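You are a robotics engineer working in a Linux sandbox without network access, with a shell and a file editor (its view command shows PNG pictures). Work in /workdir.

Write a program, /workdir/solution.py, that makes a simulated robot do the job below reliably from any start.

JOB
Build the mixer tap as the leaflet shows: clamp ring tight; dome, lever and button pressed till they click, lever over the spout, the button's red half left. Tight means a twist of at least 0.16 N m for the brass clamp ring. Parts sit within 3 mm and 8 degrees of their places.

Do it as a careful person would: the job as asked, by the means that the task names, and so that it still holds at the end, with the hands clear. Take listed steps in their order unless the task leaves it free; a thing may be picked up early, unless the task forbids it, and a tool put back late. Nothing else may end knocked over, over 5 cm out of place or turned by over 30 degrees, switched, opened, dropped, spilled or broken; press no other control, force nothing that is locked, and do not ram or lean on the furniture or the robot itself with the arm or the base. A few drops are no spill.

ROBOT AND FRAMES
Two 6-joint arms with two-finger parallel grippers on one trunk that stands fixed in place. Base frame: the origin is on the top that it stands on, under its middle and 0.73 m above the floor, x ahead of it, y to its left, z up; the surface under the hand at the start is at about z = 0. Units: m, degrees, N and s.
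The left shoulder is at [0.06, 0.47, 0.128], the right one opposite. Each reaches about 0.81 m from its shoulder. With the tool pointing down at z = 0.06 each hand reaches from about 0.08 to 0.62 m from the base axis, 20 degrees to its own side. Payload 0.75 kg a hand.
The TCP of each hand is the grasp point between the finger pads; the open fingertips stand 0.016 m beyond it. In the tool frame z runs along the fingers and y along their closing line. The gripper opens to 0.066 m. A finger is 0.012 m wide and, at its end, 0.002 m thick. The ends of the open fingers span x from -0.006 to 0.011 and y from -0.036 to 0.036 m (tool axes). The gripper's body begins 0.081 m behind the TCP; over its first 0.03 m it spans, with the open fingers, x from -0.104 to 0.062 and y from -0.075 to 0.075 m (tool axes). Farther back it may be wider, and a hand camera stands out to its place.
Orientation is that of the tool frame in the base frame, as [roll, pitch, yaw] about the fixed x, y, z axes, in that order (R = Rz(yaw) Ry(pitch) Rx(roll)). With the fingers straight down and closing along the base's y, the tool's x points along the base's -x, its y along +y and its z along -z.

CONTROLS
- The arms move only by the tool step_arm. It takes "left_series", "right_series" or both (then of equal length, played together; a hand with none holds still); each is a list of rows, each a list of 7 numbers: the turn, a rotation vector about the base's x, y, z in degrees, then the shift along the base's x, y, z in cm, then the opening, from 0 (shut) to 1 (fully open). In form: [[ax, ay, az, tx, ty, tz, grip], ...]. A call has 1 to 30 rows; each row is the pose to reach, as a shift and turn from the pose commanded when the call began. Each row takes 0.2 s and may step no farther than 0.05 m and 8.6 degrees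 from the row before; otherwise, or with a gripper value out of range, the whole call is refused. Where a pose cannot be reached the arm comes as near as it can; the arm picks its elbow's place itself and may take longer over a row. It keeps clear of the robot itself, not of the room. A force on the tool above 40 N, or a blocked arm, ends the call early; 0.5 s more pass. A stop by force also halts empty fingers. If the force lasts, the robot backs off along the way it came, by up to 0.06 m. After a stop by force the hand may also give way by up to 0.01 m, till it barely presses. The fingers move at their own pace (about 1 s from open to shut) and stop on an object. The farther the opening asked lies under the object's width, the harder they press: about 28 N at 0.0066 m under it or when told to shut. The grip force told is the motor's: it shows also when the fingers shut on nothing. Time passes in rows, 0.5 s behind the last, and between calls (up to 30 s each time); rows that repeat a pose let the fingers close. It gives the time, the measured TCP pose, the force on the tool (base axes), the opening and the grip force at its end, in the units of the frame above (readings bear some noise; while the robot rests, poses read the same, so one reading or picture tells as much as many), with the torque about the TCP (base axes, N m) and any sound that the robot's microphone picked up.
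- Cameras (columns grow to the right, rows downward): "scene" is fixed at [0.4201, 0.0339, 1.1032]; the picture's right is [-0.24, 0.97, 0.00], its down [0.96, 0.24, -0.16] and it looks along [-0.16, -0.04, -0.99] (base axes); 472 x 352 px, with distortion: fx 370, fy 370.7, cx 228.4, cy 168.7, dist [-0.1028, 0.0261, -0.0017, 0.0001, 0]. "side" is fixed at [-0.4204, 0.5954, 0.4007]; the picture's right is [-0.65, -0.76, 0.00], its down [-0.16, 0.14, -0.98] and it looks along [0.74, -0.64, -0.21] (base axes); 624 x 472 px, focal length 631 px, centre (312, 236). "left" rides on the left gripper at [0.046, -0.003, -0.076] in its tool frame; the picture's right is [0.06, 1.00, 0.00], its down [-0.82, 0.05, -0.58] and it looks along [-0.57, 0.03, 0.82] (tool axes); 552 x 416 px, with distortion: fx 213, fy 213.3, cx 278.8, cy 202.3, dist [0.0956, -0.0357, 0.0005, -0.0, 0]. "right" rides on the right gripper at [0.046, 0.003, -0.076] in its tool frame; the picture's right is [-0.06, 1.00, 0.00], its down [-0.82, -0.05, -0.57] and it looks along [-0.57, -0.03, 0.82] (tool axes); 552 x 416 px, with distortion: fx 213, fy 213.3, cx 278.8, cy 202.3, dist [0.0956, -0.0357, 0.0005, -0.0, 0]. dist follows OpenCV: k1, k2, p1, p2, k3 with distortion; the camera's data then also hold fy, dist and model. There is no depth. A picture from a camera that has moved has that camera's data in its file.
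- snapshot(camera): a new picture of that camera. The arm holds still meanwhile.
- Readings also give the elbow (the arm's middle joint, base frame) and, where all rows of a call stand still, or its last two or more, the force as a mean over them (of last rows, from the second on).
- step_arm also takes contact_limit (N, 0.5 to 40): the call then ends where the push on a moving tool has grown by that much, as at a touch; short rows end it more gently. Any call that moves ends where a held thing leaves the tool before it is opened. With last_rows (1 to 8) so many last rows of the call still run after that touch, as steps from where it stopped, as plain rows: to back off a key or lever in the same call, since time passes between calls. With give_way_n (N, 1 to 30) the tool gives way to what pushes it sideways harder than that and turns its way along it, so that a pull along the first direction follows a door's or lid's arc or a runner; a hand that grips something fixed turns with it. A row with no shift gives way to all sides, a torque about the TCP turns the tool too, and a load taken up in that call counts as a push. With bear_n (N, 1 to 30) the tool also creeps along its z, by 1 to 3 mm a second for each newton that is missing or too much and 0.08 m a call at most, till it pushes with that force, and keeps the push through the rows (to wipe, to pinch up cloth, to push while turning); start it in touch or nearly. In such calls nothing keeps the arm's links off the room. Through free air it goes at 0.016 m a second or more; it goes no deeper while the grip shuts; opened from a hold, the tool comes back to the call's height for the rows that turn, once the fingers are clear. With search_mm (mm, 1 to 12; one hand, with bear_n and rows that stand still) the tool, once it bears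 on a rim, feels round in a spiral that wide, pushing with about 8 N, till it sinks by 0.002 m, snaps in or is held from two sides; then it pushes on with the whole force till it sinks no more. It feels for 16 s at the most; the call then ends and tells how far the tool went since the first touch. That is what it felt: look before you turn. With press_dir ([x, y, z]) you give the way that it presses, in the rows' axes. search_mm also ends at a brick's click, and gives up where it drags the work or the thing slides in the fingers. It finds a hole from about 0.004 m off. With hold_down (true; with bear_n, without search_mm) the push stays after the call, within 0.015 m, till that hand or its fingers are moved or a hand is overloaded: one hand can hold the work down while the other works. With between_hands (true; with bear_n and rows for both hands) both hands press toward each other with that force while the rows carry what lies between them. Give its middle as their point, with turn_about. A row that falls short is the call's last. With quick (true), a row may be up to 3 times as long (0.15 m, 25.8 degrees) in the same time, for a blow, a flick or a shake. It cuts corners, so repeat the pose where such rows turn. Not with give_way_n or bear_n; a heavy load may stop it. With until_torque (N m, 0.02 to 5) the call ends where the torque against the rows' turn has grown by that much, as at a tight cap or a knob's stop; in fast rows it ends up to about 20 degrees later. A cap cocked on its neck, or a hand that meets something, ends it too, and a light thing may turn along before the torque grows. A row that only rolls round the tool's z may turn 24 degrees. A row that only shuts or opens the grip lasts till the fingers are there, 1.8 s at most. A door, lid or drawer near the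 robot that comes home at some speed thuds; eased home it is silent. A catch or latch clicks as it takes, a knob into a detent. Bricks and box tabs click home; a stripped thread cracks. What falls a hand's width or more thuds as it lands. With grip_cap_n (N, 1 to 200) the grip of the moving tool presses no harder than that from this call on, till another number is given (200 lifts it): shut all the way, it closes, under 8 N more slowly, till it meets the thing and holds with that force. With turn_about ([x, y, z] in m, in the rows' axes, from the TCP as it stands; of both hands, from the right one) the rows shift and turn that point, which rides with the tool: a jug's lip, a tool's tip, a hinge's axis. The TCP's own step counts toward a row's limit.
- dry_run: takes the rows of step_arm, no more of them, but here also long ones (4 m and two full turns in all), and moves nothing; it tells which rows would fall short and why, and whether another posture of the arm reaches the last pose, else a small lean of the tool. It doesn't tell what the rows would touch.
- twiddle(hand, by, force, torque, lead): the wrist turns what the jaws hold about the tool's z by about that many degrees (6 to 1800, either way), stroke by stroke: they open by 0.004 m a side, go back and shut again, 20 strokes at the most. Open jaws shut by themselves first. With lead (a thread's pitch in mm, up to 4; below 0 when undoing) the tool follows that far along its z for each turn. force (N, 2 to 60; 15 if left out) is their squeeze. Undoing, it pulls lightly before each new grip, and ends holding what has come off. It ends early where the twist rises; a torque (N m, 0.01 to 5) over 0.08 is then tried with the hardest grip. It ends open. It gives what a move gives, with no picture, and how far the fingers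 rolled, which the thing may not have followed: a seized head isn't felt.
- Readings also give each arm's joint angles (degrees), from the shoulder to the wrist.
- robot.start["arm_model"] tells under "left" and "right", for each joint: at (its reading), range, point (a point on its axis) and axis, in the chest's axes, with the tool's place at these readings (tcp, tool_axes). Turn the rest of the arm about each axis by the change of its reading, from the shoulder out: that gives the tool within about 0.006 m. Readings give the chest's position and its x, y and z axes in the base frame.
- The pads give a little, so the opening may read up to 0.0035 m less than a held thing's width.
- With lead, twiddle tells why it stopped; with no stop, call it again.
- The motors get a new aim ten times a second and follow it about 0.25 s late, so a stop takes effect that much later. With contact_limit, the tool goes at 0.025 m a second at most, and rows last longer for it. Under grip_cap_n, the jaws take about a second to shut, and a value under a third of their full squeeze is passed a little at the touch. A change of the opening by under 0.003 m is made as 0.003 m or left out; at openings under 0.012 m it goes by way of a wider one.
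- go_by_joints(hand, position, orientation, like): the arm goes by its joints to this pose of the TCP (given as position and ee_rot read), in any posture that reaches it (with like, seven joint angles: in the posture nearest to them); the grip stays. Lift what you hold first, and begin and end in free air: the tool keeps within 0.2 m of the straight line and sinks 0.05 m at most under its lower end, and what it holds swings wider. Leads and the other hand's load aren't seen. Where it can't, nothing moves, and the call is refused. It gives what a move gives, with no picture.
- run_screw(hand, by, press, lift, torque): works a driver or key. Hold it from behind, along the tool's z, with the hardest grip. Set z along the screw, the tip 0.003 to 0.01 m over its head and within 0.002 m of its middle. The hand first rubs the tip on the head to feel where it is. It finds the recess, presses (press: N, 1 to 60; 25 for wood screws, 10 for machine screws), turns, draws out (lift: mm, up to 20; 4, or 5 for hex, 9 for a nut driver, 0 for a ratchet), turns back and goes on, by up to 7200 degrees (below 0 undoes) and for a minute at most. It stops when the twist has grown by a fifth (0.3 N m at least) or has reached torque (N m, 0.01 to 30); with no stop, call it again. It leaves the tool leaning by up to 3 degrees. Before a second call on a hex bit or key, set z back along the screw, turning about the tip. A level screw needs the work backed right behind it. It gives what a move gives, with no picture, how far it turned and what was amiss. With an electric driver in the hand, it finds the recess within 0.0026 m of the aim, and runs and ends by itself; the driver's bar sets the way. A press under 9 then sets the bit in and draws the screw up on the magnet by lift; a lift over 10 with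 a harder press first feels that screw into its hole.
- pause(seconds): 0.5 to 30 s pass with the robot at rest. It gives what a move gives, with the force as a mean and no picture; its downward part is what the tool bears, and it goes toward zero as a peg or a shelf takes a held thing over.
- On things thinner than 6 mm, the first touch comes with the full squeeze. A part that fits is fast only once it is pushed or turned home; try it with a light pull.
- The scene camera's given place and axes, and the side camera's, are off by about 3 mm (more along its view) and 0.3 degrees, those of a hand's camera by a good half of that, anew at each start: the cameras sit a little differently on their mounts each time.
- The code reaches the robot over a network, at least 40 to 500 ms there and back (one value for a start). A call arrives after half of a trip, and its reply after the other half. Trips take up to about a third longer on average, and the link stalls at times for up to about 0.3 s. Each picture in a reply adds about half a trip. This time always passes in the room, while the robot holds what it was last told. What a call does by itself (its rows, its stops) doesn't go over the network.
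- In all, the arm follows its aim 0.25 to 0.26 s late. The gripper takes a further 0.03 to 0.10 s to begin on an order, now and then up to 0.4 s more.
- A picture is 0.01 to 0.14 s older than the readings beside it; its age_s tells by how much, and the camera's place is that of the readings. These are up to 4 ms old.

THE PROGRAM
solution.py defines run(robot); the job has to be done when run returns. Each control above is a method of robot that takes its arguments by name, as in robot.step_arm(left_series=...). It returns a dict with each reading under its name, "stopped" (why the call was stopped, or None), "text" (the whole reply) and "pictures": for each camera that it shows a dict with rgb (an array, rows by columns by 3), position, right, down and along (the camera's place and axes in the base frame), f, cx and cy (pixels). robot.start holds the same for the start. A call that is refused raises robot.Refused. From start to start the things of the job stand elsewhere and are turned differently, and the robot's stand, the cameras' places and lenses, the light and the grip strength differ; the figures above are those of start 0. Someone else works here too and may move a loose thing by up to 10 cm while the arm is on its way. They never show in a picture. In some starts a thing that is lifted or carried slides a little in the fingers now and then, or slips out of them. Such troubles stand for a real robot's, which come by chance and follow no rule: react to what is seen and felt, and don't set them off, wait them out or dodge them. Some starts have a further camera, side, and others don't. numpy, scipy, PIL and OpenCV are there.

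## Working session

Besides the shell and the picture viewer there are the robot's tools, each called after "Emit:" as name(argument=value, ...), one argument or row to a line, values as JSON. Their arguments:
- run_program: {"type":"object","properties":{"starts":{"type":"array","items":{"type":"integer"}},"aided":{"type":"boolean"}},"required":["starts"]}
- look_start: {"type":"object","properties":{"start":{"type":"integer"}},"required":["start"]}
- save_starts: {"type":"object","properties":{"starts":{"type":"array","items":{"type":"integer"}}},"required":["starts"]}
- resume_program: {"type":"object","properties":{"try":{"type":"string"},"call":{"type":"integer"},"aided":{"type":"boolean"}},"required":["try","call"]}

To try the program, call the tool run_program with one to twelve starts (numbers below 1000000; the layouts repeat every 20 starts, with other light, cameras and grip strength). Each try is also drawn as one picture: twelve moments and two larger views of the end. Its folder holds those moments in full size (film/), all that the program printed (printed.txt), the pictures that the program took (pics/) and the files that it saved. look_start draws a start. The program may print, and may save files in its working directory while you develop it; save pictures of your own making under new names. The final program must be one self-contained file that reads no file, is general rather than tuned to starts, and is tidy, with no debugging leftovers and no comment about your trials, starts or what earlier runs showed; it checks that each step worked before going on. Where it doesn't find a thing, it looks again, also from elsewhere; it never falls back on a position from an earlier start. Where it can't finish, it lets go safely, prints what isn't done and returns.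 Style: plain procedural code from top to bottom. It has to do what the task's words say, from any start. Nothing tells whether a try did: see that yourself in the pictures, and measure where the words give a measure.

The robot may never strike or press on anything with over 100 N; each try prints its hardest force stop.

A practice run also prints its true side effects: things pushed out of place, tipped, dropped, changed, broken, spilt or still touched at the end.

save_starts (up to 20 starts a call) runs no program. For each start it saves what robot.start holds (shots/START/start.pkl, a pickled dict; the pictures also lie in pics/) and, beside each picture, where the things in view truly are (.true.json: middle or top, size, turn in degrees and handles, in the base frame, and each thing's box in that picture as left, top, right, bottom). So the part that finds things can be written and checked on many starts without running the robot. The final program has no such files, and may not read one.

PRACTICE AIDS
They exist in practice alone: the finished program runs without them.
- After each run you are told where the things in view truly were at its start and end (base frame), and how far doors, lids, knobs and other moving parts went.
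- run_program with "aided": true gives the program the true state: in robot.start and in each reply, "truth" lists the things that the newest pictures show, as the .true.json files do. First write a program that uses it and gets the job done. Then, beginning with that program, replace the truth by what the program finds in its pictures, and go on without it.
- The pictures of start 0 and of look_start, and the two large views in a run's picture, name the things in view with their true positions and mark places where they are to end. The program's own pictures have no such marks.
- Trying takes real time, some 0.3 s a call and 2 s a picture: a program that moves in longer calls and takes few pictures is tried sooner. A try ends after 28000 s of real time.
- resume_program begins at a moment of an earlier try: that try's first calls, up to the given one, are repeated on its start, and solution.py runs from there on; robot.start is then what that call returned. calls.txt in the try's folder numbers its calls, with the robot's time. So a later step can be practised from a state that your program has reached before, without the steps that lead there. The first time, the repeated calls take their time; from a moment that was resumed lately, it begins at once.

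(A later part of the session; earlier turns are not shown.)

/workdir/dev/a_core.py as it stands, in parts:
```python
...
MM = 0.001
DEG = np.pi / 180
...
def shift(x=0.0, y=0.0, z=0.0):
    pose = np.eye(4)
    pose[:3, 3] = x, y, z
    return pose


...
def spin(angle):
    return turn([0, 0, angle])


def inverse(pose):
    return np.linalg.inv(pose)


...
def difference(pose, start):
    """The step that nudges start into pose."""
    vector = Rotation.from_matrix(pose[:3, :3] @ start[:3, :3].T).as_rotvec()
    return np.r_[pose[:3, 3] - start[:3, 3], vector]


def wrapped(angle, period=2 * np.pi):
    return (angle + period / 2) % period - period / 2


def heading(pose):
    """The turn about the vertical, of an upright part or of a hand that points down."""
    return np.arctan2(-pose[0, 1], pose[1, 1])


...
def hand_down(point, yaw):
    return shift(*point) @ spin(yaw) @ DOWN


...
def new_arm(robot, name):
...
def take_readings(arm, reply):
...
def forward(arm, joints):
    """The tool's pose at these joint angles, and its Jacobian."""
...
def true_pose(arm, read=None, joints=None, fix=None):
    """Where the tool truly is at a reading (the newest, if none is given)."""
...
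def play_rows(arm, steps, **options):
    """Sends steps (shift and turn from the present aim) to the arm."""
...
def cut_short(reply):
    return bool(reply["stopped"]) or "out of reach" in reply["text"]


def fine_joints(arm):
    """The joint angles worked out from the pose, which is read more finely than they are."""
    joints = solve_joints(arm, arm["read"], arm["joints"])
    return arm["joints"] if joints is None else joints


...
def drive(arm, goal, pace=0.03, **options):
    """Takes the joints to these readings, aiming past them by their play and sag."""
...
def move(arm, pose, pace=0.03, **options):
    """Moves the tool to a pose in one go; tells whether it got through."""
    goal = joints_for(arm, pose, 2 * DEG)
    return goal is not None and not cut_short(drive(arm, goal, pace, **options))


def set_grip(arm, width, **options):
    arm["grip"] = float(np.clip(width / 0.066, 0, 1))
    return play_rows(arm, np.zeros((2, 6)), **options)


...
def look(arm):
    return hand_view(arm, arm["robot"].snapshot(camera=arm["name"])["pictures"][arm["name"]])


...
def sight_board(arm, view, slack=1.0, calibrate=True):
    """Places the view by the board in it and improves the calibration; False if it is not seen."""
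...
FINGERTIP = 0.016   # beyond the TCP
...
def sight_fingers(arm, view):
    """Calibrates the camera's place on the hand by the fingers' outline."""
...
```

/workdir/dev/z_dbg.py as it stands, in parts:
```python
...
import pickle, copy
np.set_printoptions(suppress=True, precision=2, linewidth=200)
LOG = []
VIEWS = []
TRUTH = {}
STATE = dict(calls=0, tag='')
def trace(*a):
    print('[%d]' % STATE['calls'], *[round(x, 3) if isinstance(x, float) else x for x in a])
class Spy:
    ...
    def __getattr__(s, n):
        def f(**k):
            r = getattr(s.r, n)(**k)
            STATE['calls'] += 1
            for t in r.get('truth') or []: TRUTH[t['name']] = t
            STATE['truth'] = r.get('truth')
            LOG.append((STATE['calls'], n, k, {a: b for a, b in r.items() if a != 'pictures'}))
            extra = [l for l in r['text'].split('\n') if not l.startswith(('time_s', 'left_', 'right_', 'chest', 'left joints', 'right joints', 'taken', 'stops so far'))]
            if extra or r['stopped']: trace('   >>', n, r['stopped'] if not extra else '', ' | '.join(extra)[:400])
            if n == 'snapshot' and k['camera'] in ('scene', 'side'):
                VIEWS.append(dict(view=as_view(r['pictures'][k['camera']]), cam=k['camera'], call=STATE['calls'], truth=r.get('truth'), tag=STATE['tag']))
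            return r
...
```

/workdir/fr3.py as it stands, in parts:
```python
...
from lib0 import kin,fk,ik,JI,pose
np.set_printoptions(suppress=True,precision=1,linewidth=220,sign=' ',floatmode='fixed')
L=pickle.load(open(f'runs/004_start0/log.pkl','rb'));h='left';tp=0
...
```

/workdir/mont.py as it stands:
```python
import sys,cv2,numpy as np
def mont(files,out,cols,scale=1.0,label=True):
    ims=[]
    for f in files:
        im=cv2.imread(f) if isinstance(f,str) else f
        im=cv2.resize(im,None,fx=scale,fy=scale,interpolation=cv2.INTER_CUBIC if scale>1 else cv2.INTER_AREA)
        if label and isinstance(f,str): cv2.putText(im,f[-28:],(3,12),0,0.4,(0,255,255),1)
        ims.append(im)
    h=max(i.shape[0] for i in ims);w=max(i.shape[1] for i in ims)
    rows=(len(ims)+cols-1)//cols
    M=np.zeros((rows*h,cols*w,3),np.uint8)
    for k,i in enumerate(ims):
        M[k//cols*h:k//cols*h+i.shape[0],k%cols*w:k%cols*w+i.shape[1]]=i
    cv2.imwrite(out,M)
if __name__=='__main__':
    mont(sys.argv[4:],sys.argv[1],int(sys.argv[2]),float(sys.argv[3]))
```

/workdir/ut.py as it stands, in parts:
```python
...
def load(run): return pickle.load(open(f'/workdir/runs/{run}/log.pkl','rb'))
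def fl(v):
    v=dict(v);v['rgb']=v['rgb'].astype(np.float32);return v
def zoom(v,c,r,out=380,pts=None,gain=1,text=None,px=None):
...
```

View /workdir/v/m.png

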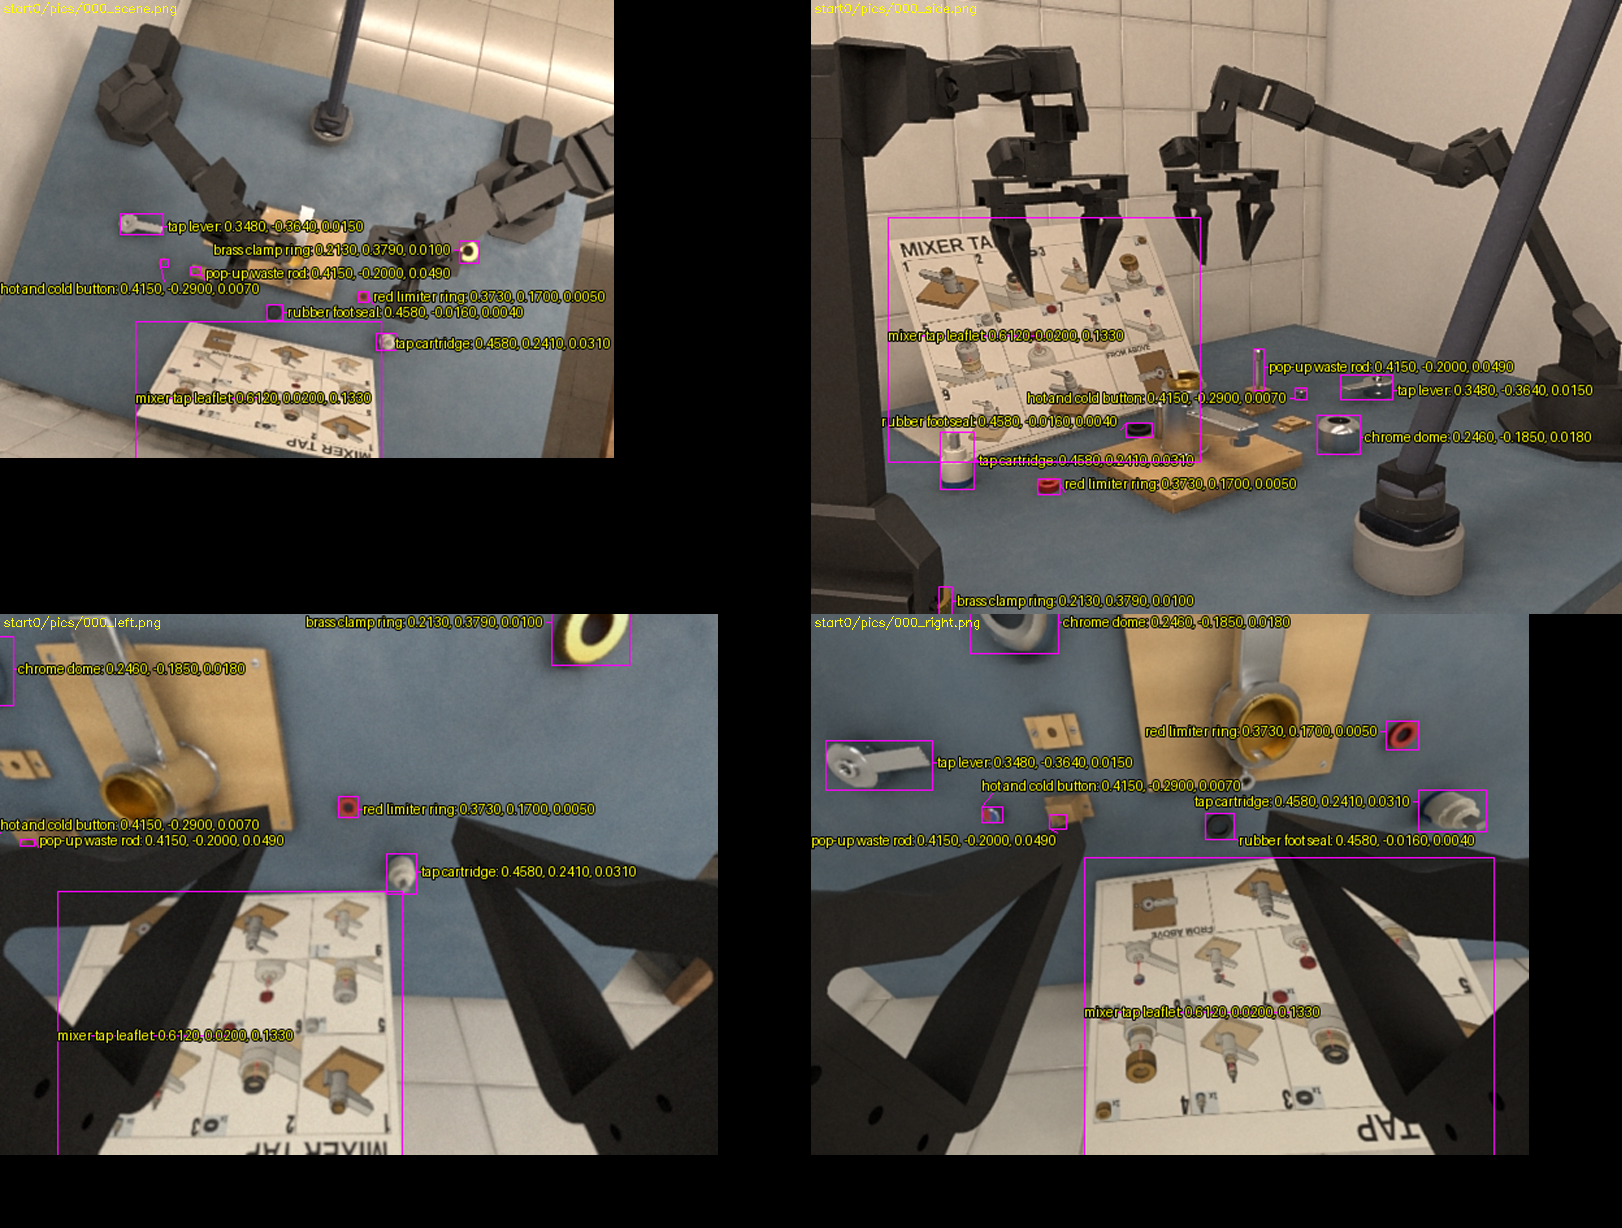

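```bash
cd /workdir && cat > dev/c_motion.py <<'EOF'


# ---------------------------------------------------------------- fine motion

STIFFNESS = np.array([43.0, 265.0, 227.0, 10.0, 37.0, 10.4])   # of the joints, N m per radian


def slopes_at(arm, point):
    """The joint angles, and the Jacobian of a point that rides with the tool."""
    joints = fine_joints(arm)
    jacobian = forward(arm, joints)[1]
    jacobian[:3] += np.cross(jacobian[3:].T, point - true_pose(arm)[:3, 3]).T
    return joints, jacobian


def settle(arm, goal, held=np.eye(4), near=0.6 * MM, level=1.2 * MM, tries=7):
    """Brings the tool, or what it holds, close to a goal that lies a few millimetres off.

    Only the shoulder and the wrist move, since the other joints stick and then jump too far."""
    for count in range(tries + 1):
        now = true_pose(arm) @ held
        error = difference(goal, now)
        high = abs(error[2]) > level
        if count == tries or not high and np.hypot(*error[:2]) < near and abs(error[5]) < 1.2 * DEG:
            return error
        joints, jacobian = slopes_at(arm, now[:3, 3])
        used, rows = ([1, 3, 4, 5], [0, 1, 2, 5]) if high else ([3, 4, 5], [0, 1, 5])
        step = np.zeros(6)
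        step[used] = np.linalg.solve(jacobian[np.ix_(rows, used)], error[rows])
        drive(arm, joints + step * (np.abs(step) > 0.07 * DEG), 0.008)
EOF
cat > dev/e7.py <<'EOF'
N=dict(seal='rubber foot seal',cart='tap cartridge',ring='brass clamp ring',dome='chrome dome',lim='red limiter ring',lever='tap lever',button='hot and cold button',rod='pop-up waste rod')
def tpose(n):
    t=TRUTH[N[n]]
    return shift(*t['centre'][:2],t['foot_top_z'][0])@spin(t['yaw']*DEG)@shift(0,.031*(n=='lever')-.0015*(n=='cart'),0)
def tell(a,n,tag):
    STATE['tag']=n+' '+tag;v=look(a);t=TRUTH[N[n]];seen=any(x['name']==N[n] for x in STATE['truth'])
    trace(n,tag,'' if seen else 'UNSEEN',(tpose(n)[:3,3]-TAP[0][:3,3])/MM,'top',t['foot_top_z'][1],'yaw',t['yaw'],'tilt',t['tilt'],'tcp',(true_pose(a)[:3,3]-TAP[0][:3,3])/MM,'w',a['width'],'F',a['force'])
    return v
TAP=[None]
def natural(a,p):
    d=np.array(p[:2])-a['points'][0][:2];return np.arctan2(d[1],d[0])
def park(a):
    p=[.25,a['side']*.4,.28];move(a,hand_down(p,natural(a,p)))
def setup(robot):
    L,R=new_arm(robot,'left'),new_arm(robot,'right')
    rod=TRUTH['pop-up waste rod']['centre'];TAP[0]=shift(round((rod[0]-.085)/.05)*.05+.005,round((rod[1]+.2)/.05)*.05,0)
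    TAP[0]=shift(round((rod[0]-.08-.035)/.05)*.05+.035,round((rod[1]+.2)/.05)*.05,0)
    for a in(L,R):
        a['tap']=TAP[0];a['doubt'][14:,14:]*=1e-4
        park(a);sight_fingers(a,look(a))
    robot.snapshot(camera='scene')
    for a in(L,R):
        s=a['side']
        for x,y,z,yaw in (-.02,.05,.24,-90),(-.04,.04,.17,-45),(0,.03,.17,-135),(0,0,.2,-180),(-.02,.1,.16,-90):
            if move(a,a['tap']@hand_down([x,s*y,z],s*yaw*DEG)): sight_board(a,look(a))
        park(a)
    return L,R
def pick(a,n,tip,wide,force,yaw=None):
    P=tpose(n);yaw=natural(a,P[:3,3]) if yaw is None else yaw
    G=lambda P:hand_down(P[:3,3]+[0,0,tip+FINGERTIP],yaw)@shift(-3*MM,0,0)
    a['grip']=min(1,(wide+.02)/.066)
    assert move(a,shift(0,0,.17)@G(P));assert move(a,shift(0,0,.05)@G(P));tell(a,n,'above');P=tpose(n)
    move(a,shift(0,0,.012)@G(P),.012);settle(a,shift(0,0,.008)@G(P),level=5*MM,near=1*MM);e=settle(a,G(P))
    trace('settled',e[:3]/MM)
    set_grip(a,0,grip_cap_n=force);play_rows(a,np.zeros((2,6)))
    move(a,shift(0,0,.03)@G(P),.012)
    H=G(P);H[2,3]=.2;move(a,H)
    tell(a,n,'lifted');held=inverse(true_pose(a))@tpose(n);trace('held',held[:3,3]/MM)
    return held
def bring(a,n,held,z,yaw=None,x=0):
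    if yaw is None: yaw=natural(a,TAP[0][:3,3])+heading(true_pose(a)@held)-heading(true_pose(a))
    goal=lambda h:TAP[0]@shift(x,0,h)@spin(yaw)
    assert move(a,goal(z+.03)@inverse(held));move(a,goal(z+.012)@inverse(held),.01)
    settle(a,goal(z+.006),held,level=3*MM)
    v=tell(a,n,'hover');sight_board(a,v)
    held=inverse(true_pose(a))@tpose(n);trace('held',held[:3,3]/MM)
    settle(a,goal(z+.002),held);tell(a,n,'hover2')
    return held,goal
def press(a,n,forces):
    q,J=slopes_at(a,true_pose(a)[:3,3]);per=-J[2]/STIFFNESS;last=0
    for f in list(forces)+[0]:
        P0=forward(a,q+per*last)[0]
        r=play_rows(a,[difference(forward(a,q+per*g)[0],P0) for g in np.linspace(last,f,5)[1:]]);last=f
        tell(a,n,'press %d'%f)
        if cut_short(r): break
def let_go(a,n,extra=.012):
    set_grip(a,a['width']+extra);tell(a,n,'open')
    H=true_pose(a);H[2,3]=max(.21,H[2,3]+.03);move(a,H,.015);tell(a,n,'done')
def main(robot):
    L,R=setup(robot)
    a,n=L,'seal';held=pick(a,n,.003,.034,6);held,goal=bring(a,n,held,.112)
    settle(a,goal(.110),held,tries=3);tell(a,n,'in');let_go(a,n)
    n='cart';y=heading(tpose(n));nat=natural(a,tpose(n)[:3,3]);held=pick(a,n,.046,.012,30,nat+wrapped(y-nat,np.pi/2));held,goal=bring(a,n,held,.112,-90*DEG)
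    for z in(.108,.1,.09,.082):
        settle(a,goal(z),held,tries=2);tell(a,n,'in %.3f'%z)
    press(a,n,[5,12]);let_go(a,n)
    n='ring';held=pick(a,n,.006,.048,20);held,goal=bring(a,n,held,.15)
    for z in(.135,.12,.11,.1):
        move(a,goal(z+.003)@inverse(held),.01);settle(a,goal(z),held,tries=2);tell(a,n,'in %.3f'%z)
    press(a,n,[4])
    for k in range(5):
        r=robot.twiddle(hand=a['name'],by=360,force=20,torque=.25,lead=1.5);take_readings(a,r);tell(a,n,'tw')
    a['lag']=np.zeros(6);let_go(a,n);park(a)
EOF
cat > mk.sh <<'EOF'
#!/bin/bash
cat dev/[a-y]_*.py dev/z_dbg.py "$@" > solution.py
EOF
chmod +x mk.sh; sed -i 's/^    trace("board".*$//; s/^    trace("fingers".*$//' dev/a_core.py; ./mk.sh dev/e7.py
```

```text
(no output)
```

Emit:
run_program(
  starts=[12],
  aided=true,
)

```text
start 12: the program crashed; ended at 68 s after 41 calls; force stops 0; side effects: none; picture: runs/008_start12/film.png
truly, at the start (base frame, m): rubber foot seal middle [0.14, 0.31, 0.004], turned -37.0 degrees; tap cartridge middle [0.103, 0.171, 0.031], turned 163.0 degrees; red limiter ring middle [0.339, -0.05, 0.005], turned -127.0 degrees; pop-up waste rod middle [0.315, -0.2, 0.049], turned -90.0 degrees; brass clamp ring middle [0.215, 0.228, 0.01], turned 176.0 degrees; chrome dome middle [0.048, -0.184, 0.018], turned 79.0 degrees; tap lever middle [0.221, -0.41, 0.015], turned 19.0 degrees; hot and cold button middle [0.316, -0.23, 0.007], turned 8.0 degrees; mixer tap leaflet middle [0.519, 0.045, 0.133], turned -89.0 degrees
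truly, at the end (base frame, m): rubber foot seal middle [0.267, 0.11, 0.014], turned -22.0 degrees; tap cartridge middle [0.103, 0.171, 0.031], turned 163.0 degrees; red limiter ring middle [0.339, -0.05, 0.005], turned -127.0 degrees; pop-up waste rod middle [0.315, -0.2, 0.049], turned -90.0 degrees; brass clamp ring middle [0.215, 0.228, 0.01], turned 176.0 degrees; chrome dome middle [0.048, -0.184, 0.018], turned 79.0 degrees; tap lever middle [0.221, -0.41, 0.015], turned 19.0 degrees; mixer tap leaflet middle [0.519, 0.045, 0.133], turned -89.0 degrees
[30] seal above  [-95. 310.   0.] top 0.008 yaw -37.0 tilt 0 tcp [-93.96 307.96  68.89] w 0.054 F [ 0.9 -0.4  2.5]
[35] settled [-0.18  0.32 -0.84]
[40] seal lifted  [-95. 311. 181.] top 0.19 yaw -36.0 tilt 2 tcp [-94.44 308.05 199.93] w 0.03 F [-0.9  0.1 -0.7]
[40] held [ 2.96  0.88 18.92]
[41]    >> step_arm  heard: thud | stopped in row 6 (left hand): the held thing left the tool; the commanded pose is now the measured one
Traceback (most recent call last):
  File "solution.py", line 610, in run
    try: main(Spy(robot))
         ~~~~^^^^^^^^^^^^
  File "solution.py", line 672, in main
    a,n=L,'seal';held=pick(a,n,.003,.034,6);held,goal=bring(a,n,held,.112)
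                                                      ~~~~~^^^^^^^^^^^^^^^
  File "solution.py", line 654, in bring
    assert move(a,goal(z+.03)@inverse(held));move(a,goal(z+.012)@inverse(held),.01)
           ~~~~^^^^^^^^^^^^^^^^^^^^^^^^^^^^^
AssertionError
```

```bash
cd /workdir && cat > sv.py <<'EOF'
"""sv.py run [from [to]] : montage of the hand views of a run, zoomed round the TCP"""
from ut import *
def show(run,sel=None,r=110,cols=5,size=330,out='v/m.png',gain=1.3,c=(279,160)):
    V=[v for v in load(run)['views'] if v['cam'] in('left','right') and (sel is None or sel(v))]
    mont([zoom(fl(v['view']),c,r,size,gain=gain,text='%d %s'%(v['call'],v['tag'])) for v in V],out,cols,1)
if __name__=='__main__':
    a=sys.argv;lo=int(a[2]) if len(a)>2 else 0;hi=int(a[3]) if len(a)>3 else 1e9
    show(a[1],lambda v:lo<=v['call']<=hi,r=int(a[4]) if len(a)>4 else 110)
EOF
python3 sv.py 008_start12 29; tail -8 runs/008_start12/calls.txt | cut -c1-200; python3 -c "
from ut import *
for l in load('008_start12')['log'][34:]: print(l[0],l[1],{k:v for k,v in l[3].items() if k in('time_s','left_width','left_grip_force','left_position')})"
```

```text
34 56.5 s step_arm
35 57.5 s step_arm
36 60.9 s step_arm
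37 62.0 s step_arm
38 63.4 s step_arm
39 65.4 s step_arm
40 65.6 s snapshot
41 67.8 s step_arm
35 step_arm {'time_s': 57.5, 'left_position': [0.1453, 0.307, 0.0189], 'left_width': 0.0539, 'left_grip_force': 0.1}
36 step_arm {'time_s': 60.9, 'left_position': [0.1453, 0.3068, 0.0191], 'left_width': 0.0301, 'left_grip_force': 5.0}
37 step_arm {'time_s': 62.0, 'left_position': [0.1453, 0.3068, 0.0191], 'left_width': 0.0301, 'left_grip_force': 5.3}
38 step_arm {'time_s': 63.4, 'left_position': [0.1459, 0.3058, 0.049], 'left_width': 0.0301, 'left_grip_force': 4.6}
39 step_arm {'time_s': 65.4, 'left_position': [0.147, 0.3082, 0.1995], 'left_width': 0.0301, 'left_grip_force': 4.5}
40 snapshot {}
41 step_arm {'time_s': 67.8, 'left_position': [0.1969, 0.1748, 0.1834], 'left_width': 0.0164, 'left_grip_force': 0.1}
```

View /workdir/v/m.png

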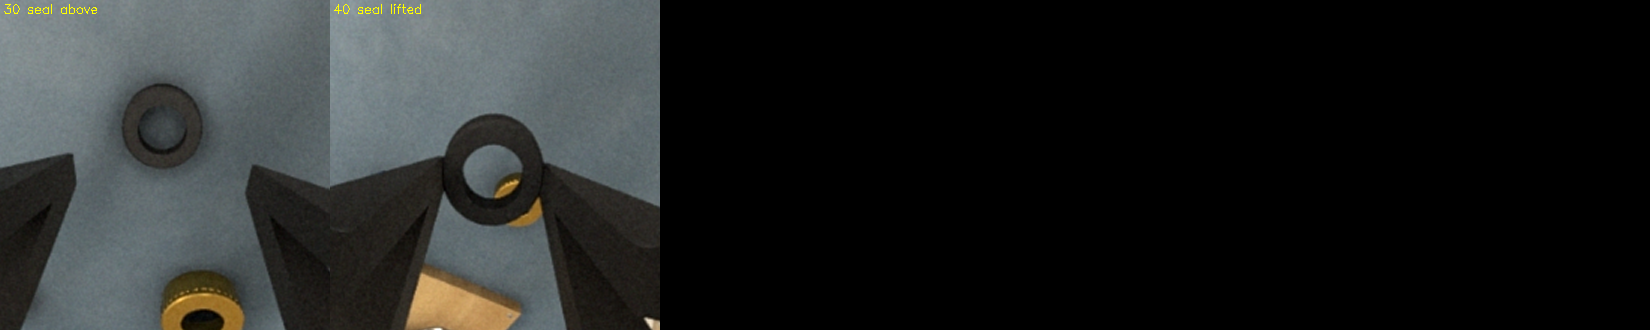

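Emit:
run_program(
  starts=[32],
  aided=true,
)

```text
start 32: the program ran to its end; ended at 373 s after 171 calls; force stops 1, the hardest at 40 N; side effects: none; picture: runs/009_start32/film.png
truly, at the start (base frame, m): rubber foot seal middle [0.14, 0.31, 0.004], turned -37.0 degrees; tap cartridge middle [0.103, 0.171, 0.031], turned 163.0 degrees; red limiter ring middle [0.339, -0.05, 0.005], turned -127.0 degrees; pop-up waste rod middle [0.315, -0.2, 0.049], turned -90.0 degrees; brass clamp ring middle [0.215, 0.228, 0.01], turned 176.0 degrees; chrome dome middle [0.048, -0.184, 0.018], turned 79.0 degrees; tap lever middle [0.221, -0.41, 0.015], turned 19.0 degrees; hot and cold button middle [0.316, -0.23, 0.007], turned 8.0 degrees; mixer tap leaflet middle [0.519, 0.045, 0.133], turned -89.0 degrees
truly, at the end (base frame, m): rubber foot seal middle [0.235, 0.001, 0.086], turned -41.0 degrees; tap cartridge middle [0.236, 0.001, 0.121], turned -96.0 degrees; red limiter ring middle [0.339, -0.05, 0.005], turned -127.0 degrees; pop-up waste rod middle [0.315, -0.2, 0.049], turned -90.0 degrees; brass clamp ring middle [0.235, 0.0, 0.116], turned -166.0 degrees; chrome dome middle [0.048, -0.184, 0.018], turned 79.0 degrees; tap lever middle [0.221, -0.41, 0.015], turned 19.0 degrees; hot and cold button middle [0.316, -0.23, 0.007], turned 8.0 degrees
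ing in 0.120  [ -0.   1. 121.] top 0.142 yaw 163.0 tilt 1 tcp [  0.3   -2.05 142.79] w 0.048 F [ 1.5 -5.5  0.8]
[145]    >> step_arm  head pan, tilt: [-4.7, 64.7]
[146]    >> step_arm  head pan, tilt: [-4.7, 64.7]
[147]    >> step_arm  head pan, tilt: [-4.7, 64.7]
[148] ring in 0.110  [  1.  -1. 111.] top 0.147 yaw 159.0 tilt 14 tcp [  1.21  -2.86 135.89] w 0.047 F [ 1.7 -1.8 10. ]
[149]    >> step_arm  head pan, tilt: [-4.7, 64.7]
[150]    >> step_arm  head pan, tilt: [-4.7, 64.7]
[151]    >> step_arm  head pan, tilt: [-4.7, 64.7]
[152] ring in 0.100  [  1.  -2. 111.] top 0.146 yaw 156.0 tilt 14 tcp [  1.14  -1.53 116.92] w 0.043 F [ 1.8 -1.3  6.1]
[153]    >> step_arm  head pan, tilt: [-4.7, 64.7]
[154] ring press 4  [  1.  -2. 111.] top 0.146 yaw 156.0 tilt 15 tcp [  1.15  -1.54 117.05] w 0.043 F [1.8 0.5 8.3]
[155]    >> step_arm  head pan, tilt: [-4.7, 64.7]
[156] ring press 0  [  1.  -2. 111.] top 0.146 yaw 156.0 tilt 14 tcp [  0.83  -1.45 117.16] w 0.043 F [0.9 0.3 0.2]
[157]    >> twiddle  head pan, tilt: [-4.7, 64.7] | fingers rolled: 360.0 | strokes: 4
[158] ring tw  [ -0.   0. 111.] top 0.131 yaw 161.0 tilt 0 tcp [ -6.64  -3.38 117.67] w 0.065 F [-2.6  1.7  1.6]
[159]    >> twiddle  head pan, tilt: [-4.7, 64.7] | fingers rolled: 360.0 | strokes: 4
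[160] ring tw  [ -0.   0. 109.] top 0.129 yaw 159.0 tilt 0 tcp [  1.43  -1.83 119.98] w 0.066 F [-0.1 -0.2  1.4]
[161]    >> twiddle  head pan, tilt: [-4.7, 64.7] | fingers rolled: 360.0 | strokes: 4
[162] ring tw  [ -0.   0. 108.] top 0.128 yaw 174.0 tilt 0 tcp [ -0.57  -1.02 116.33] w 0.066 F [ 0.2 -1.3  0.1]
[163]    >> twiddle  head pan, tilt: [-4.7, 64.7] | fingers rolled: 332.0 | strokes: 8 | stopped: the twist at the wrist rose to the torque asked for
[164] ring tw  [ -0.   0. 106.] top 0.126 yaw -160.0 tilt 0 tcp [ -0.38   0.52 117.59] w 0.066 F [-0.1  1.  -0.2]
[165]    >> twiddle  head pan, tilt: [-4.7, 64.7] | fingers rolled: 0.0 | strokes: 2 | stopped: the twist at the wrist rose to the torque asked for
[166] ring tw  [ -0.   0. 106.] top 0.126 yaw -166.0 tilt 0 tcp [ -0.61   1.11 117.69] w 0.066 F [0.1 0.4 0.8]
[167]    >> step_arm  head pan, tilt: [-4.7, 64.7]
[168] ring open  [ -0.   0. 106.] top 0.126 yaw -166.0 tilt 0 tcp [ -0.61   1.11 117.69] w 0.066 F [-1.   1.  -0.7]
[169]    >> step_arm  head pan, tilt: [-4.7, 64.7]
[170] ring done  [ -0.   0. 106.] top 0.126 yaw -166.0 tilt 0 tcp [ -0.39   0.24 209.88] w 0.066 F [-1.7  4.1 -1.9]
[171]    >> step_arm  head pan, tilt: [-4.7, 64.7]
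```

```bash
cd /workdir && sed -i "s/'taken', 'stops so far'/'taken', 'stops so far', 'head pan'/" dev/z_dbg.py; grep -v 'step_arm  head pan, tilt: \[-4.7, 64.7\]$' runs/009_start32/printed.txt | head -42 | cut -c1-230; python3 sv.py 009_start32 41 171 100
```

```text
[30] seal above  [-95. 310.   0.] top 0.008 yaw -37.0 tilt 0 tcp [-95.21 306.12  69.11] w 0.054 F [0.4 0.1 1.3]
[36] settled [0.19 0.1  0.13]
[41] seal lifted  [-94. 311. 181.] top 0.19 yaw -34.0 tilt 2 tcp [-93.65 307.83 198.29] w 0.029 F [-0.8 -0.1 -1.4]
[41] held [ 2.97  1.07 17.3 ]
[48] seal hover  [ -1.   1. 113.] top 0.122 yaw -40.0 tilt 1 tcp [  0.27  -3.31 133.21] w 0.029 F [ 2.3 -3.9 -0.2]
[48] held [ 4.12  0.08 20.28]
[56] seal hover2  [ -0.   0. 115.] top 0.124 yaw -39.0 tilt 1 tcp [  1.11  -3.7  134.76] w 0.029 F [ 1.1 -1.3 -1.1]
[60] seal in  [ -0.  -1. 111.] top 0.12 yaw -40.0 tilt 1 tcp [  0.95  -4.29 130.93] w 0.029 F [-1.3  2.2 -0.3]
[62] seal open  [ -0.  -1. 109.] top 0.118 yaw -40.0 tilt 1 tcp [  0.97  -4.31 130.89] w 0.042 F [-0.5  2.1  0.1]
[64] seal done  [ -0.  -1. 109.] top 0.118 yaw -40.0 tilt 1 tcp [  1.3   -4.81 212.25] w 0.042 F [-1.9  4.3 -2.2]
[67] cart above  [-131.56  172.43    0.  ] top 0.062 yaw 163.0 tilt 0 tcp [-134.87  171.31  111.6 ] w 0.033 F [0.2 0.  1.7]
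[73] settled [-0.55  0.24 -0.58]
[78] cart lifted  [-129.56  169.43  137.  ] top 0.201 yaw 163.0 tilt 1 tcp [-130.78  167.92  199.93] w 0.008 F [-0.4 -0.5 -2.2]
[78] held [ 1.82  0.52 62.93]
[85] cart hover  [ -0.5  -1.  117. ] top 0.181 yaw -90.0 tilt 2 tcp [  1.54  -1.91 181.34] w 0.008 F [-1.   4.5  8. ]
[85] held [ 1.87 -0.33 64.38]
[93] cart hover2  [ -0.5  -1.  115. ] top 0.178 yaw -90.0 tilt 2 tcp [  1.23  -2.41 178.67] w 0.008 F [-0.9 -1.4  6.5]
[96] cart in 0.108  [ -0.5  -1.  109. ] top 0.173 yaw -90.0 tilt 3 tcp [  1.56  -2.32 172.88] w 0.008 F [-2.   2.6  9.4]
[99] cart in 0.100  [ -0.5  -2.  102. ] top 0.167 yaw -90.0 tilt 4 tcp [  1.98  -4.05 166.67] w 0.008 F [-2.1  2.1 16.7]
[102] cart in 0.090  [ 0.5 -2.  98. ] top 0.163 yaw -90.0 tilt 5 tcp [  3.01  -4.51 162.15] w 0.008 F [-3.4 10.2 24. ]
[104]    >> step_arm  head pan, tilt: [-4.7, 64.7] | stopped in row 2 (left hand): the force on the tool passed its limit at 40 N (the readings are from after the stop); the commanded pose is now the measured one
[105] cart in 0.082  [ 1.5  -1.97 93.  ] top 0.159 yaw -91.0 tilt 6 tcp [  4.97  -4.55 156.03] w 0.008 F [-1.1 -1.4 -0.5]
[107] cart press 5  [ 1.5  -1.97 93.  ] top 0.159 yaw -91.0 tilt 6 tcp [  5.06  -4.55 156.06] w 0.008 F [0.  2.1 5.3]
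[109] cart press 12  [ 1.5 -2.  93. ] top 0.159 yaw -90.0 tilt 5 tcp [  5.44  -4.29 155.97] w 0.008 F [ 1.3 -0.5 11.8]
[111] cart press 0  [ 1.5 -2.  93. ] top 0.159 yaw -90.0 tilt 5 tcp [  5.47  -4.39 155.88] w 0.008 F [-0.5  1.4  1.2]
[113] cart open  [ 1.5 -2.  93. ] top 0.159 yaw -90.0 tilt 6 tcp [  5.94  -3.75 156.15] w 0.02 F [-0.5  2.2 -1.2]
[115] cart done  [ 1.5 -2.  93. ] top 0.159 yaw -90.0 tilt 6 tcp [  6.92  -3.31 209.68] w 0.02 F [-2.6  5.6 -2.7]
[118] ring above  [-20. 228.   0.] top 0.02 yaw 176.0 tilt 0 tcp [-21.36 226.59  71.07] w 0.066 F [0.3 0.  1.2]
[123] settled [0.23 0.5  1.08]
[128] ring lifted  [-17. 225. 179.] top 0.201 yaw 175.0 tilt 2 tcp [-17.38 223.02 199.77] w 0.048 F [ 1.1 -0.9 -2.6]
[128] held [ 1.7   1.37 20.75]
[133] ring hover  [ -1.   0. 153.] top 0.175 yaw 163.0 tilt 1 tcp [ -0.7   -2.44 175.11] w 0.048 F [ 1.3 -1.6  0.8]
[133] held [ 2.27  0.64 22.12]
[139] ring hover2  [ -0.   1. 152.] top 0.173 yaw 163.0 tilt 1 tcp [  0.66  -2.45 173.45] w 0.048 F [ 0.6 -0.9  0.7]
[141] ring in 0.135  [ -0.   0. 134.] top 0.155 yaw 162.0 tilt 1 tcp [  0.79  -2.82 156.5 ] w 0.048 F [ 1.5 -4.9  0.9]
[144] ring in 0.120  [ -0.   1. 121.] top 0.142 yaw 163.0 tilt 1 tcp [  0.3   -2.05 142.79] w 0.048 F [ 1.5 -5.5  0.8]
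[148] ring in 0.110  [  1.  -1. 111.] top 0.147 yaw 159.0 tilt 14 tcp [  1.21  -2.86 135.89] w 0.047 F [ 1.7 -1.8 10. ]
[152] ring in 0.100  [  1.  -2. 111.] top 0.146 yaw 156.0 tilt 14 tcp [  1.14  -1.53 116.92] w 0.043 F [ 1.8 -1.3  6.1]
[154] ring press 4  [  1.  -2. 111.] top 0.146 yaw 156.0 tilt 15 tcp [  1.15  -1.54 117.05] w 0.043 F [1.8 0.5 8.3]
[156] ring press 0  [  1.  -2. 111.] top 0.146 yaw 156.0 tilt 14 tcp [  0.83  -1.45 117.16] w 0.043 F [0.9 0.3 0.2]
[157]    >> twiddle  head pan, tilt: [-4.7, 64.7] | fingers rolled: 360.0 | strokes: 4
[158] ring tw  [ -0.   0. 111.] top 0.131 yaw 161.0 tilt 0 tcp [ -6.64  -3.38 117.67] w 0.065 F [-2.6  1.7  1.6]
```

View /workdir/v/m.png

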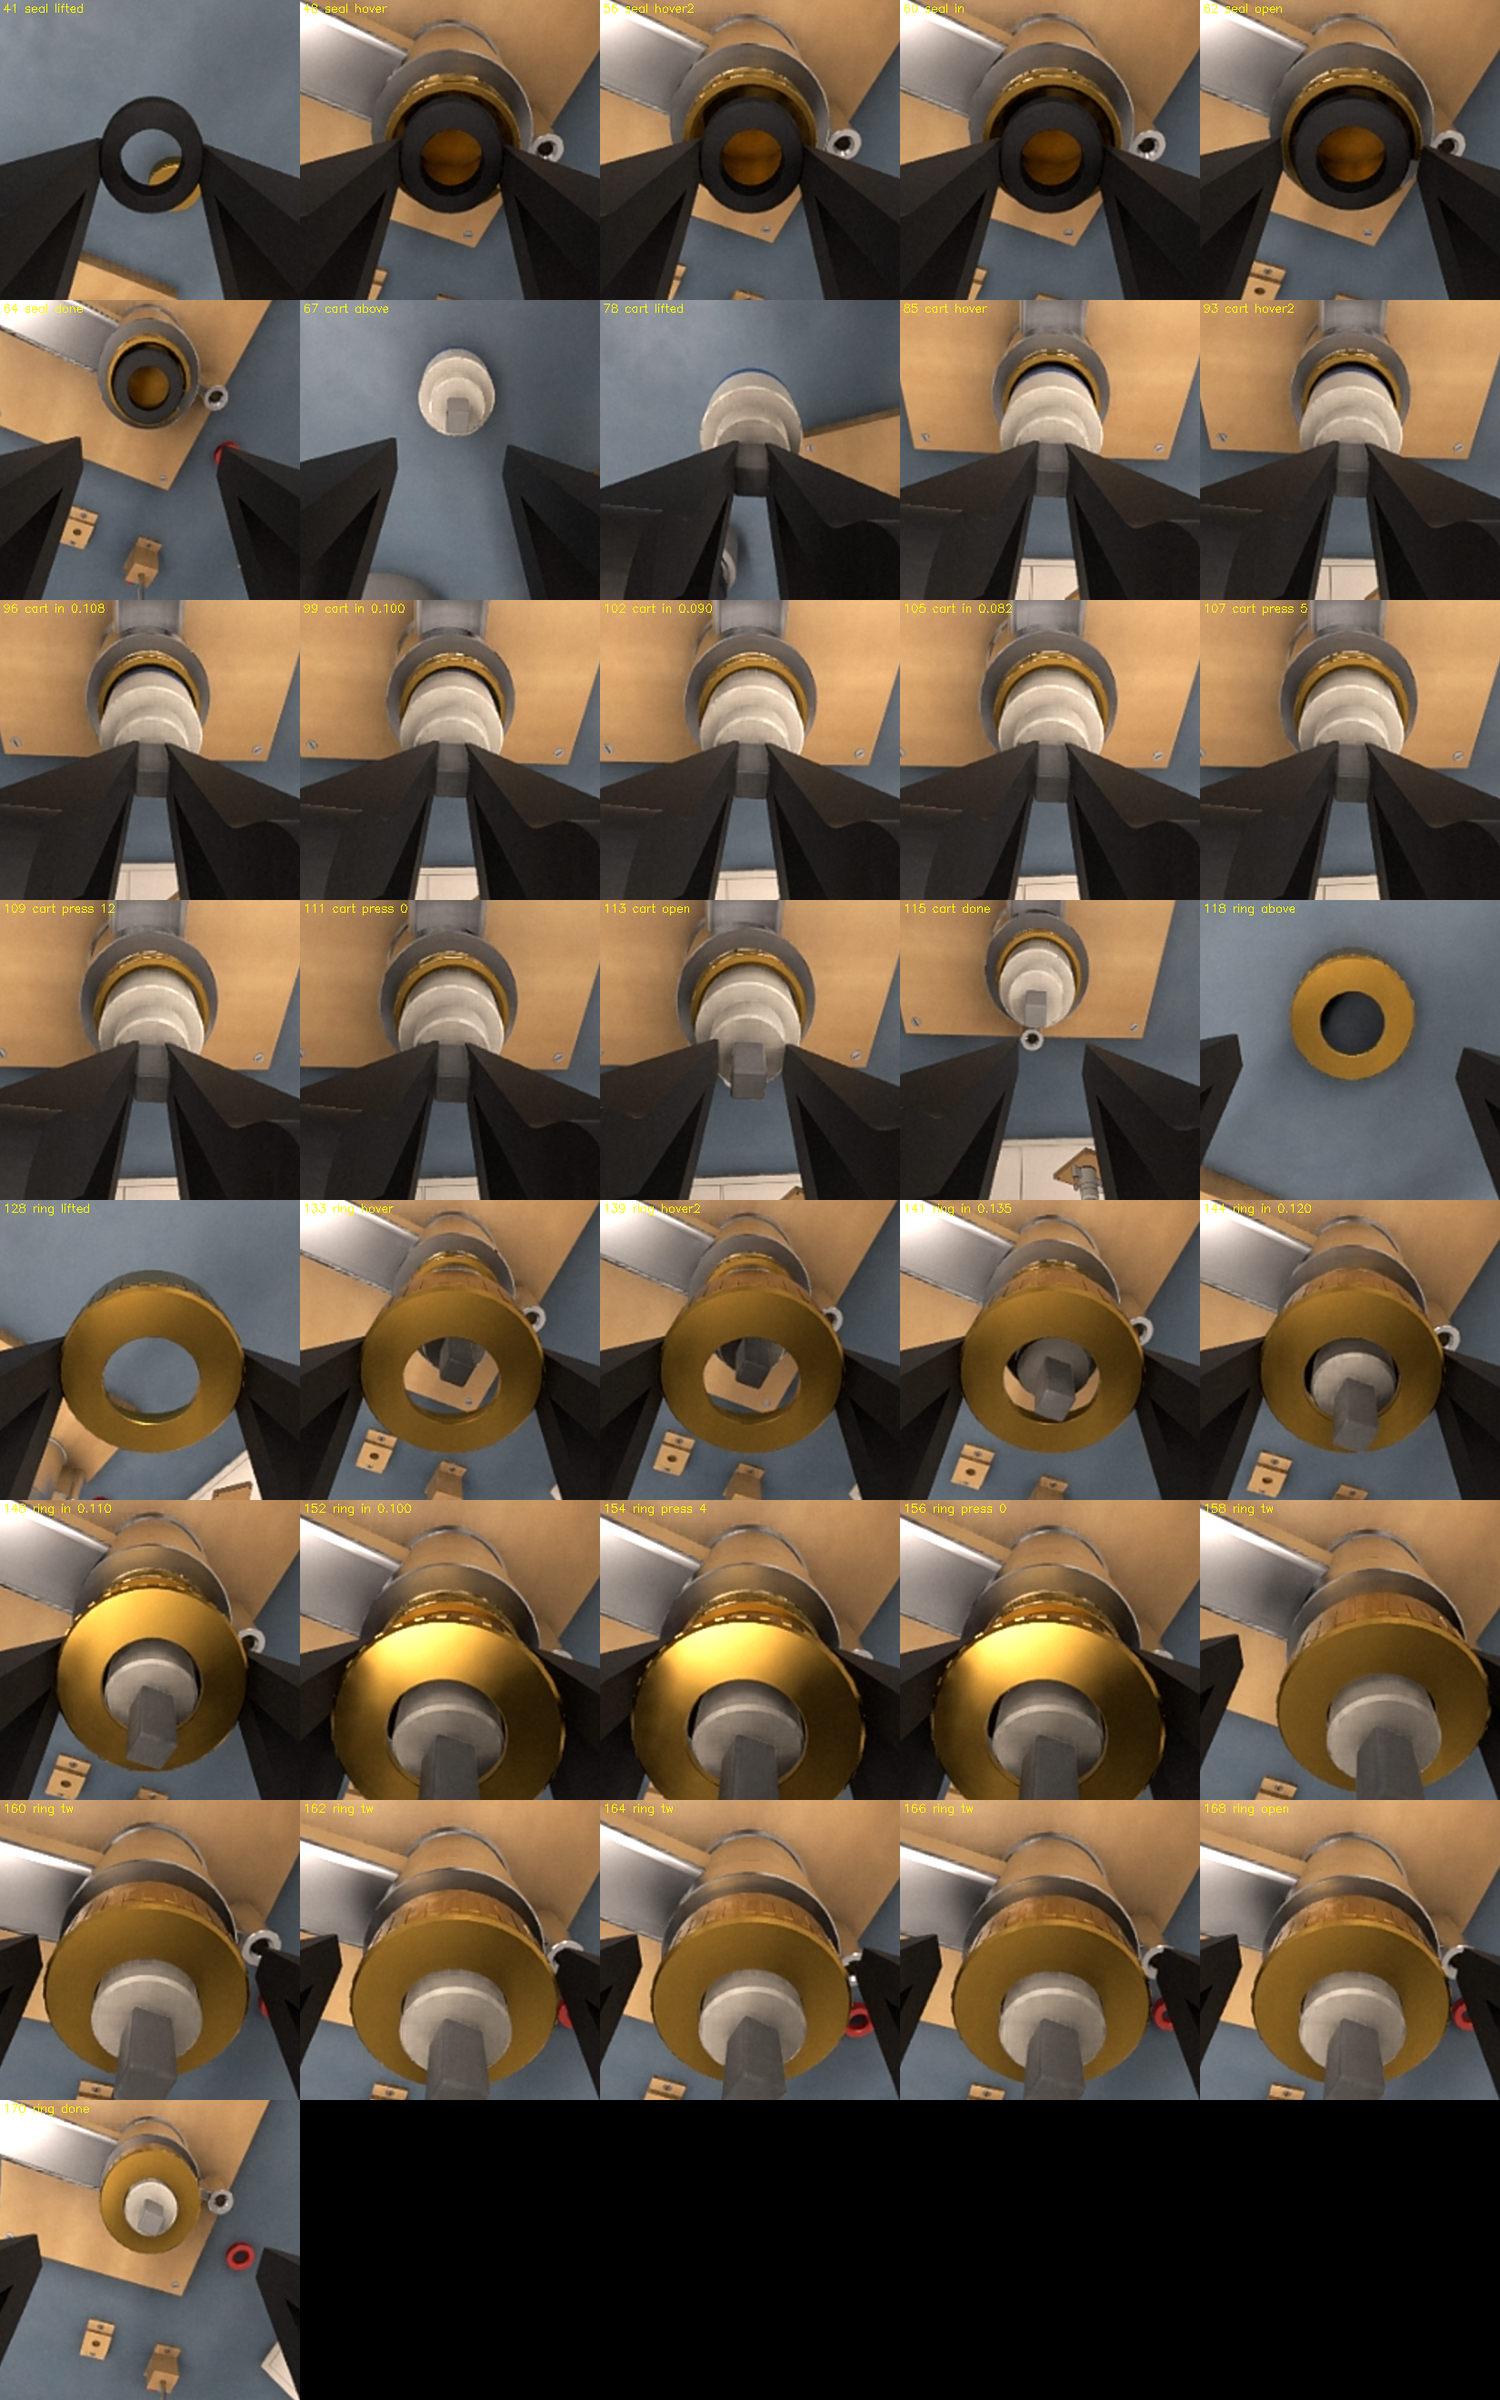

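```bash
cd /workdir && python3 - <<'EOF'
s=open('dev/z_dbg.py').read()
s=s.replace("""    print('[%d]' % STATE['calls'], *[round(x, 3) if isinstance(x, float) else x for x in a])""","""    print('[%d]' % STATE['calls'], *[round(x, 4) if isinstance(x, float) else x for x in a], file=TRACE, flush=True)""").replace("LOG = []","LOG = []\nTRACE = open('trace.txt', 'w')").replace("precision=2","precision=1")
open('dev/z_dbg.py','w').write(s)
s=open('dev/e7.py').read()
open('dev/e_lib.py.txt','w').write(s[:s.index('def main')].replace("P[:3,3])/MM,'top'","P[:3,3])/MM,'top'"))
EOF
mv dev/e_lib.py.txt dev/elib.py
cat > dev/e8.py <<'EOF'
def sink(a,n,held,goal,zs):
    for z in zs:
        move(a,goal(z)@inverse(held),.003);tell(a,n,'in %.3f'%z)
def main(robot):
    L,R=setup(robot)
    a,n=L,'seal';held=pick(a,n,.003,.034,3);held,goal=bring(a,n,held,.112)
    settle(a,goal(.110),held,tries=3);tell(a,n,'in');let_go(a,n)
    n='cart';y=heading(tpose(n));nat=natural(a,tpose(n)[:3,3]);held=pick(a,n,.046,.012,30,nat+wrapped(y-nat,np.pi/2));held,goal=bring(a,n,held,.112,-90*DEG)
    sink(a,n,held,goal,[.106,.1,.09,.082])
    press(a,n,[5,12,20]);let_go(a,n)
    n='ring';held=pick(a,n,.003,.048,40);held,goal=bring(a,n,held,.15)
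    sink(a,n,held,goal,[.125]);settle(a,goal(.118),held);tell(a,n,'s');settle(a,goal(.111),held,tries=2);tell(a,n,'s')
    for k in range(3):
        r=robot.twiddle(hand=a['name'],by=1500,force=20,torque=.25,lead=1.5);take_readings(a,r);tell(a,n,'tw')
        if r['stopped']: break
    a['lag']=np.zeros(6);let_go(a,n);park(a)
    a,n=R,'dome';held=pick(a,n,.006,.054,60);held,goal=bring(a,n,held,.15)
    sink(a,n,held,goal,[.135]);settle(a,goal(.128),held);sink(a,n,held,goal,[.12,.11,.102]);press(a,n,[5,10,15,20,25]);let_go(a,n)
    n='lim';held=pick(a,n,.002,.024,20);held,goal=bring(a,n,held,.152)
    sink(a,n,held,goal,[.147,.14,.134]);press(a,n,[5]);let_go(a,n)
    n='lever';y=heading(tpose(n))+np.pi/2;nat=natural(a,tpose(n)[:3,3]);held=pick(a,n,.003,.044,60,nat+wrapped(y-nat,np.pi));held,goal=bring(a,n,held,.152,-90*DEG)
    sink(a,n,held,goal,[.148,.142,.136]);press(a,n,[5,10,15,20,25]);let_go(a,n)
    n='button';held=pick(a,n,.006,.018,30);held,goal=bring(a,n,held,.172,-90*DEG)
    for z in(.17,.167,.164):
        settle(a,goal(z),held,tries=2);tell(a,n,'s')
    press(a,n,[5,10,15,20]);let_go(a,n)
    n='rod';held=pick(a,n,.076,.014,30,0);held,goal=bring(a,n,held,.06,-90*DEG,.05)
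    settle(a,goal(.057),held,tries=2);tell(a,n,'s')
    sink(a,n,held,goal,[.05,.04,.03,.022]);let_go(a,n);park(a)
EOF
./mk.sh dev/elib.py dev/e8.py
```

```text
(no output)
```

Emit:
run_program(
  starts=[32],
  aided=true,
)

```text
start 32: the program crashed; ended at 369 s after 256 calls; force stops 1, the hardest at 41 N; side effects: none; picture: runs/010_start32/film.png
truly, at the start (base frame, m): rubber foot seal middle [0.14, 0.31, 0.004], turned -37.0 degrees; tap cartridge middle [0.103, 0.171, 0.031], turned 163.0 degrees; red limiter ring middle [0.339, -0.05, 0.005], turned -127.0 degrees; pop-up waste rod middle [0.315, -0.2, 0.049], turned -90.0 degrees; brass clamp ring middle [0.215, 0.228, 0.01], turned 176.0 degrees; chrome dome middle [0.048, -0.184, 0.018], turned 79.0 degrees; tap lever middle [0.221, -0.41, 0.015], turned 19.0 degrees; hot and cold button middle [0.316, -0.23, 0.007], turned 8.0 degrees; mixer tap leaflet middle [0.519, 0.045, 0.133], turned -89.0 degrees
truly, at the end (base frame, m): rubber foot seal middle [0.235, 0.0, 0.086], turned -40.0 degrees; tap cartridge middle [0.237, 0.0, 0.121], turned -91.0 degrees; red limiter ring middle [0.235, 0.0, 0.139], turned -112.0 degrees; pop-up waste rod middle [0.315, -0.2, 0.049], turned -90.0 degrees; brass clamp ring middle [0.235, 0.0, 0.119], turned 5.0 degrees; chrome dome middle [0.235, 0.0, 0.119], turned 55.0 degrees; tap lever middle [0.221, -0.41, 0.015], turned 19.0 degrees; hot and cold button middle [0.316, -0.23, 0.007], turned 8.0 degrees
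Traceback (most recent call last):
  File "solution.py", line 611, in run
    try: main(Spy(robot))
         ~~~~^^^^^^^^^^^^
  File "solution.py", line 691, in main
    n='lever';y=heading(tpose(n))+np.pi/2;nat=natural(a,tpose(n)[:3,3]);held=pick(a,n,.003,.044,60,nat+wrapped(y-nat,np.pi));held,goal=bring(a,n,held,.152,-90*DEG)
                                                                                                                                       ~~~~~^^^^^^^^^^^^^^^^^^^^^^^
  File "solution.py", line 655, in bring
    assert move(a,goal(z+.03)@inverse(held));move(a,goal(z+.012)@inverse(held),.01)
           ~~~~^^^^^^^^^^^^^^^^^^^^^^^^^^^^^
AssertionError
```

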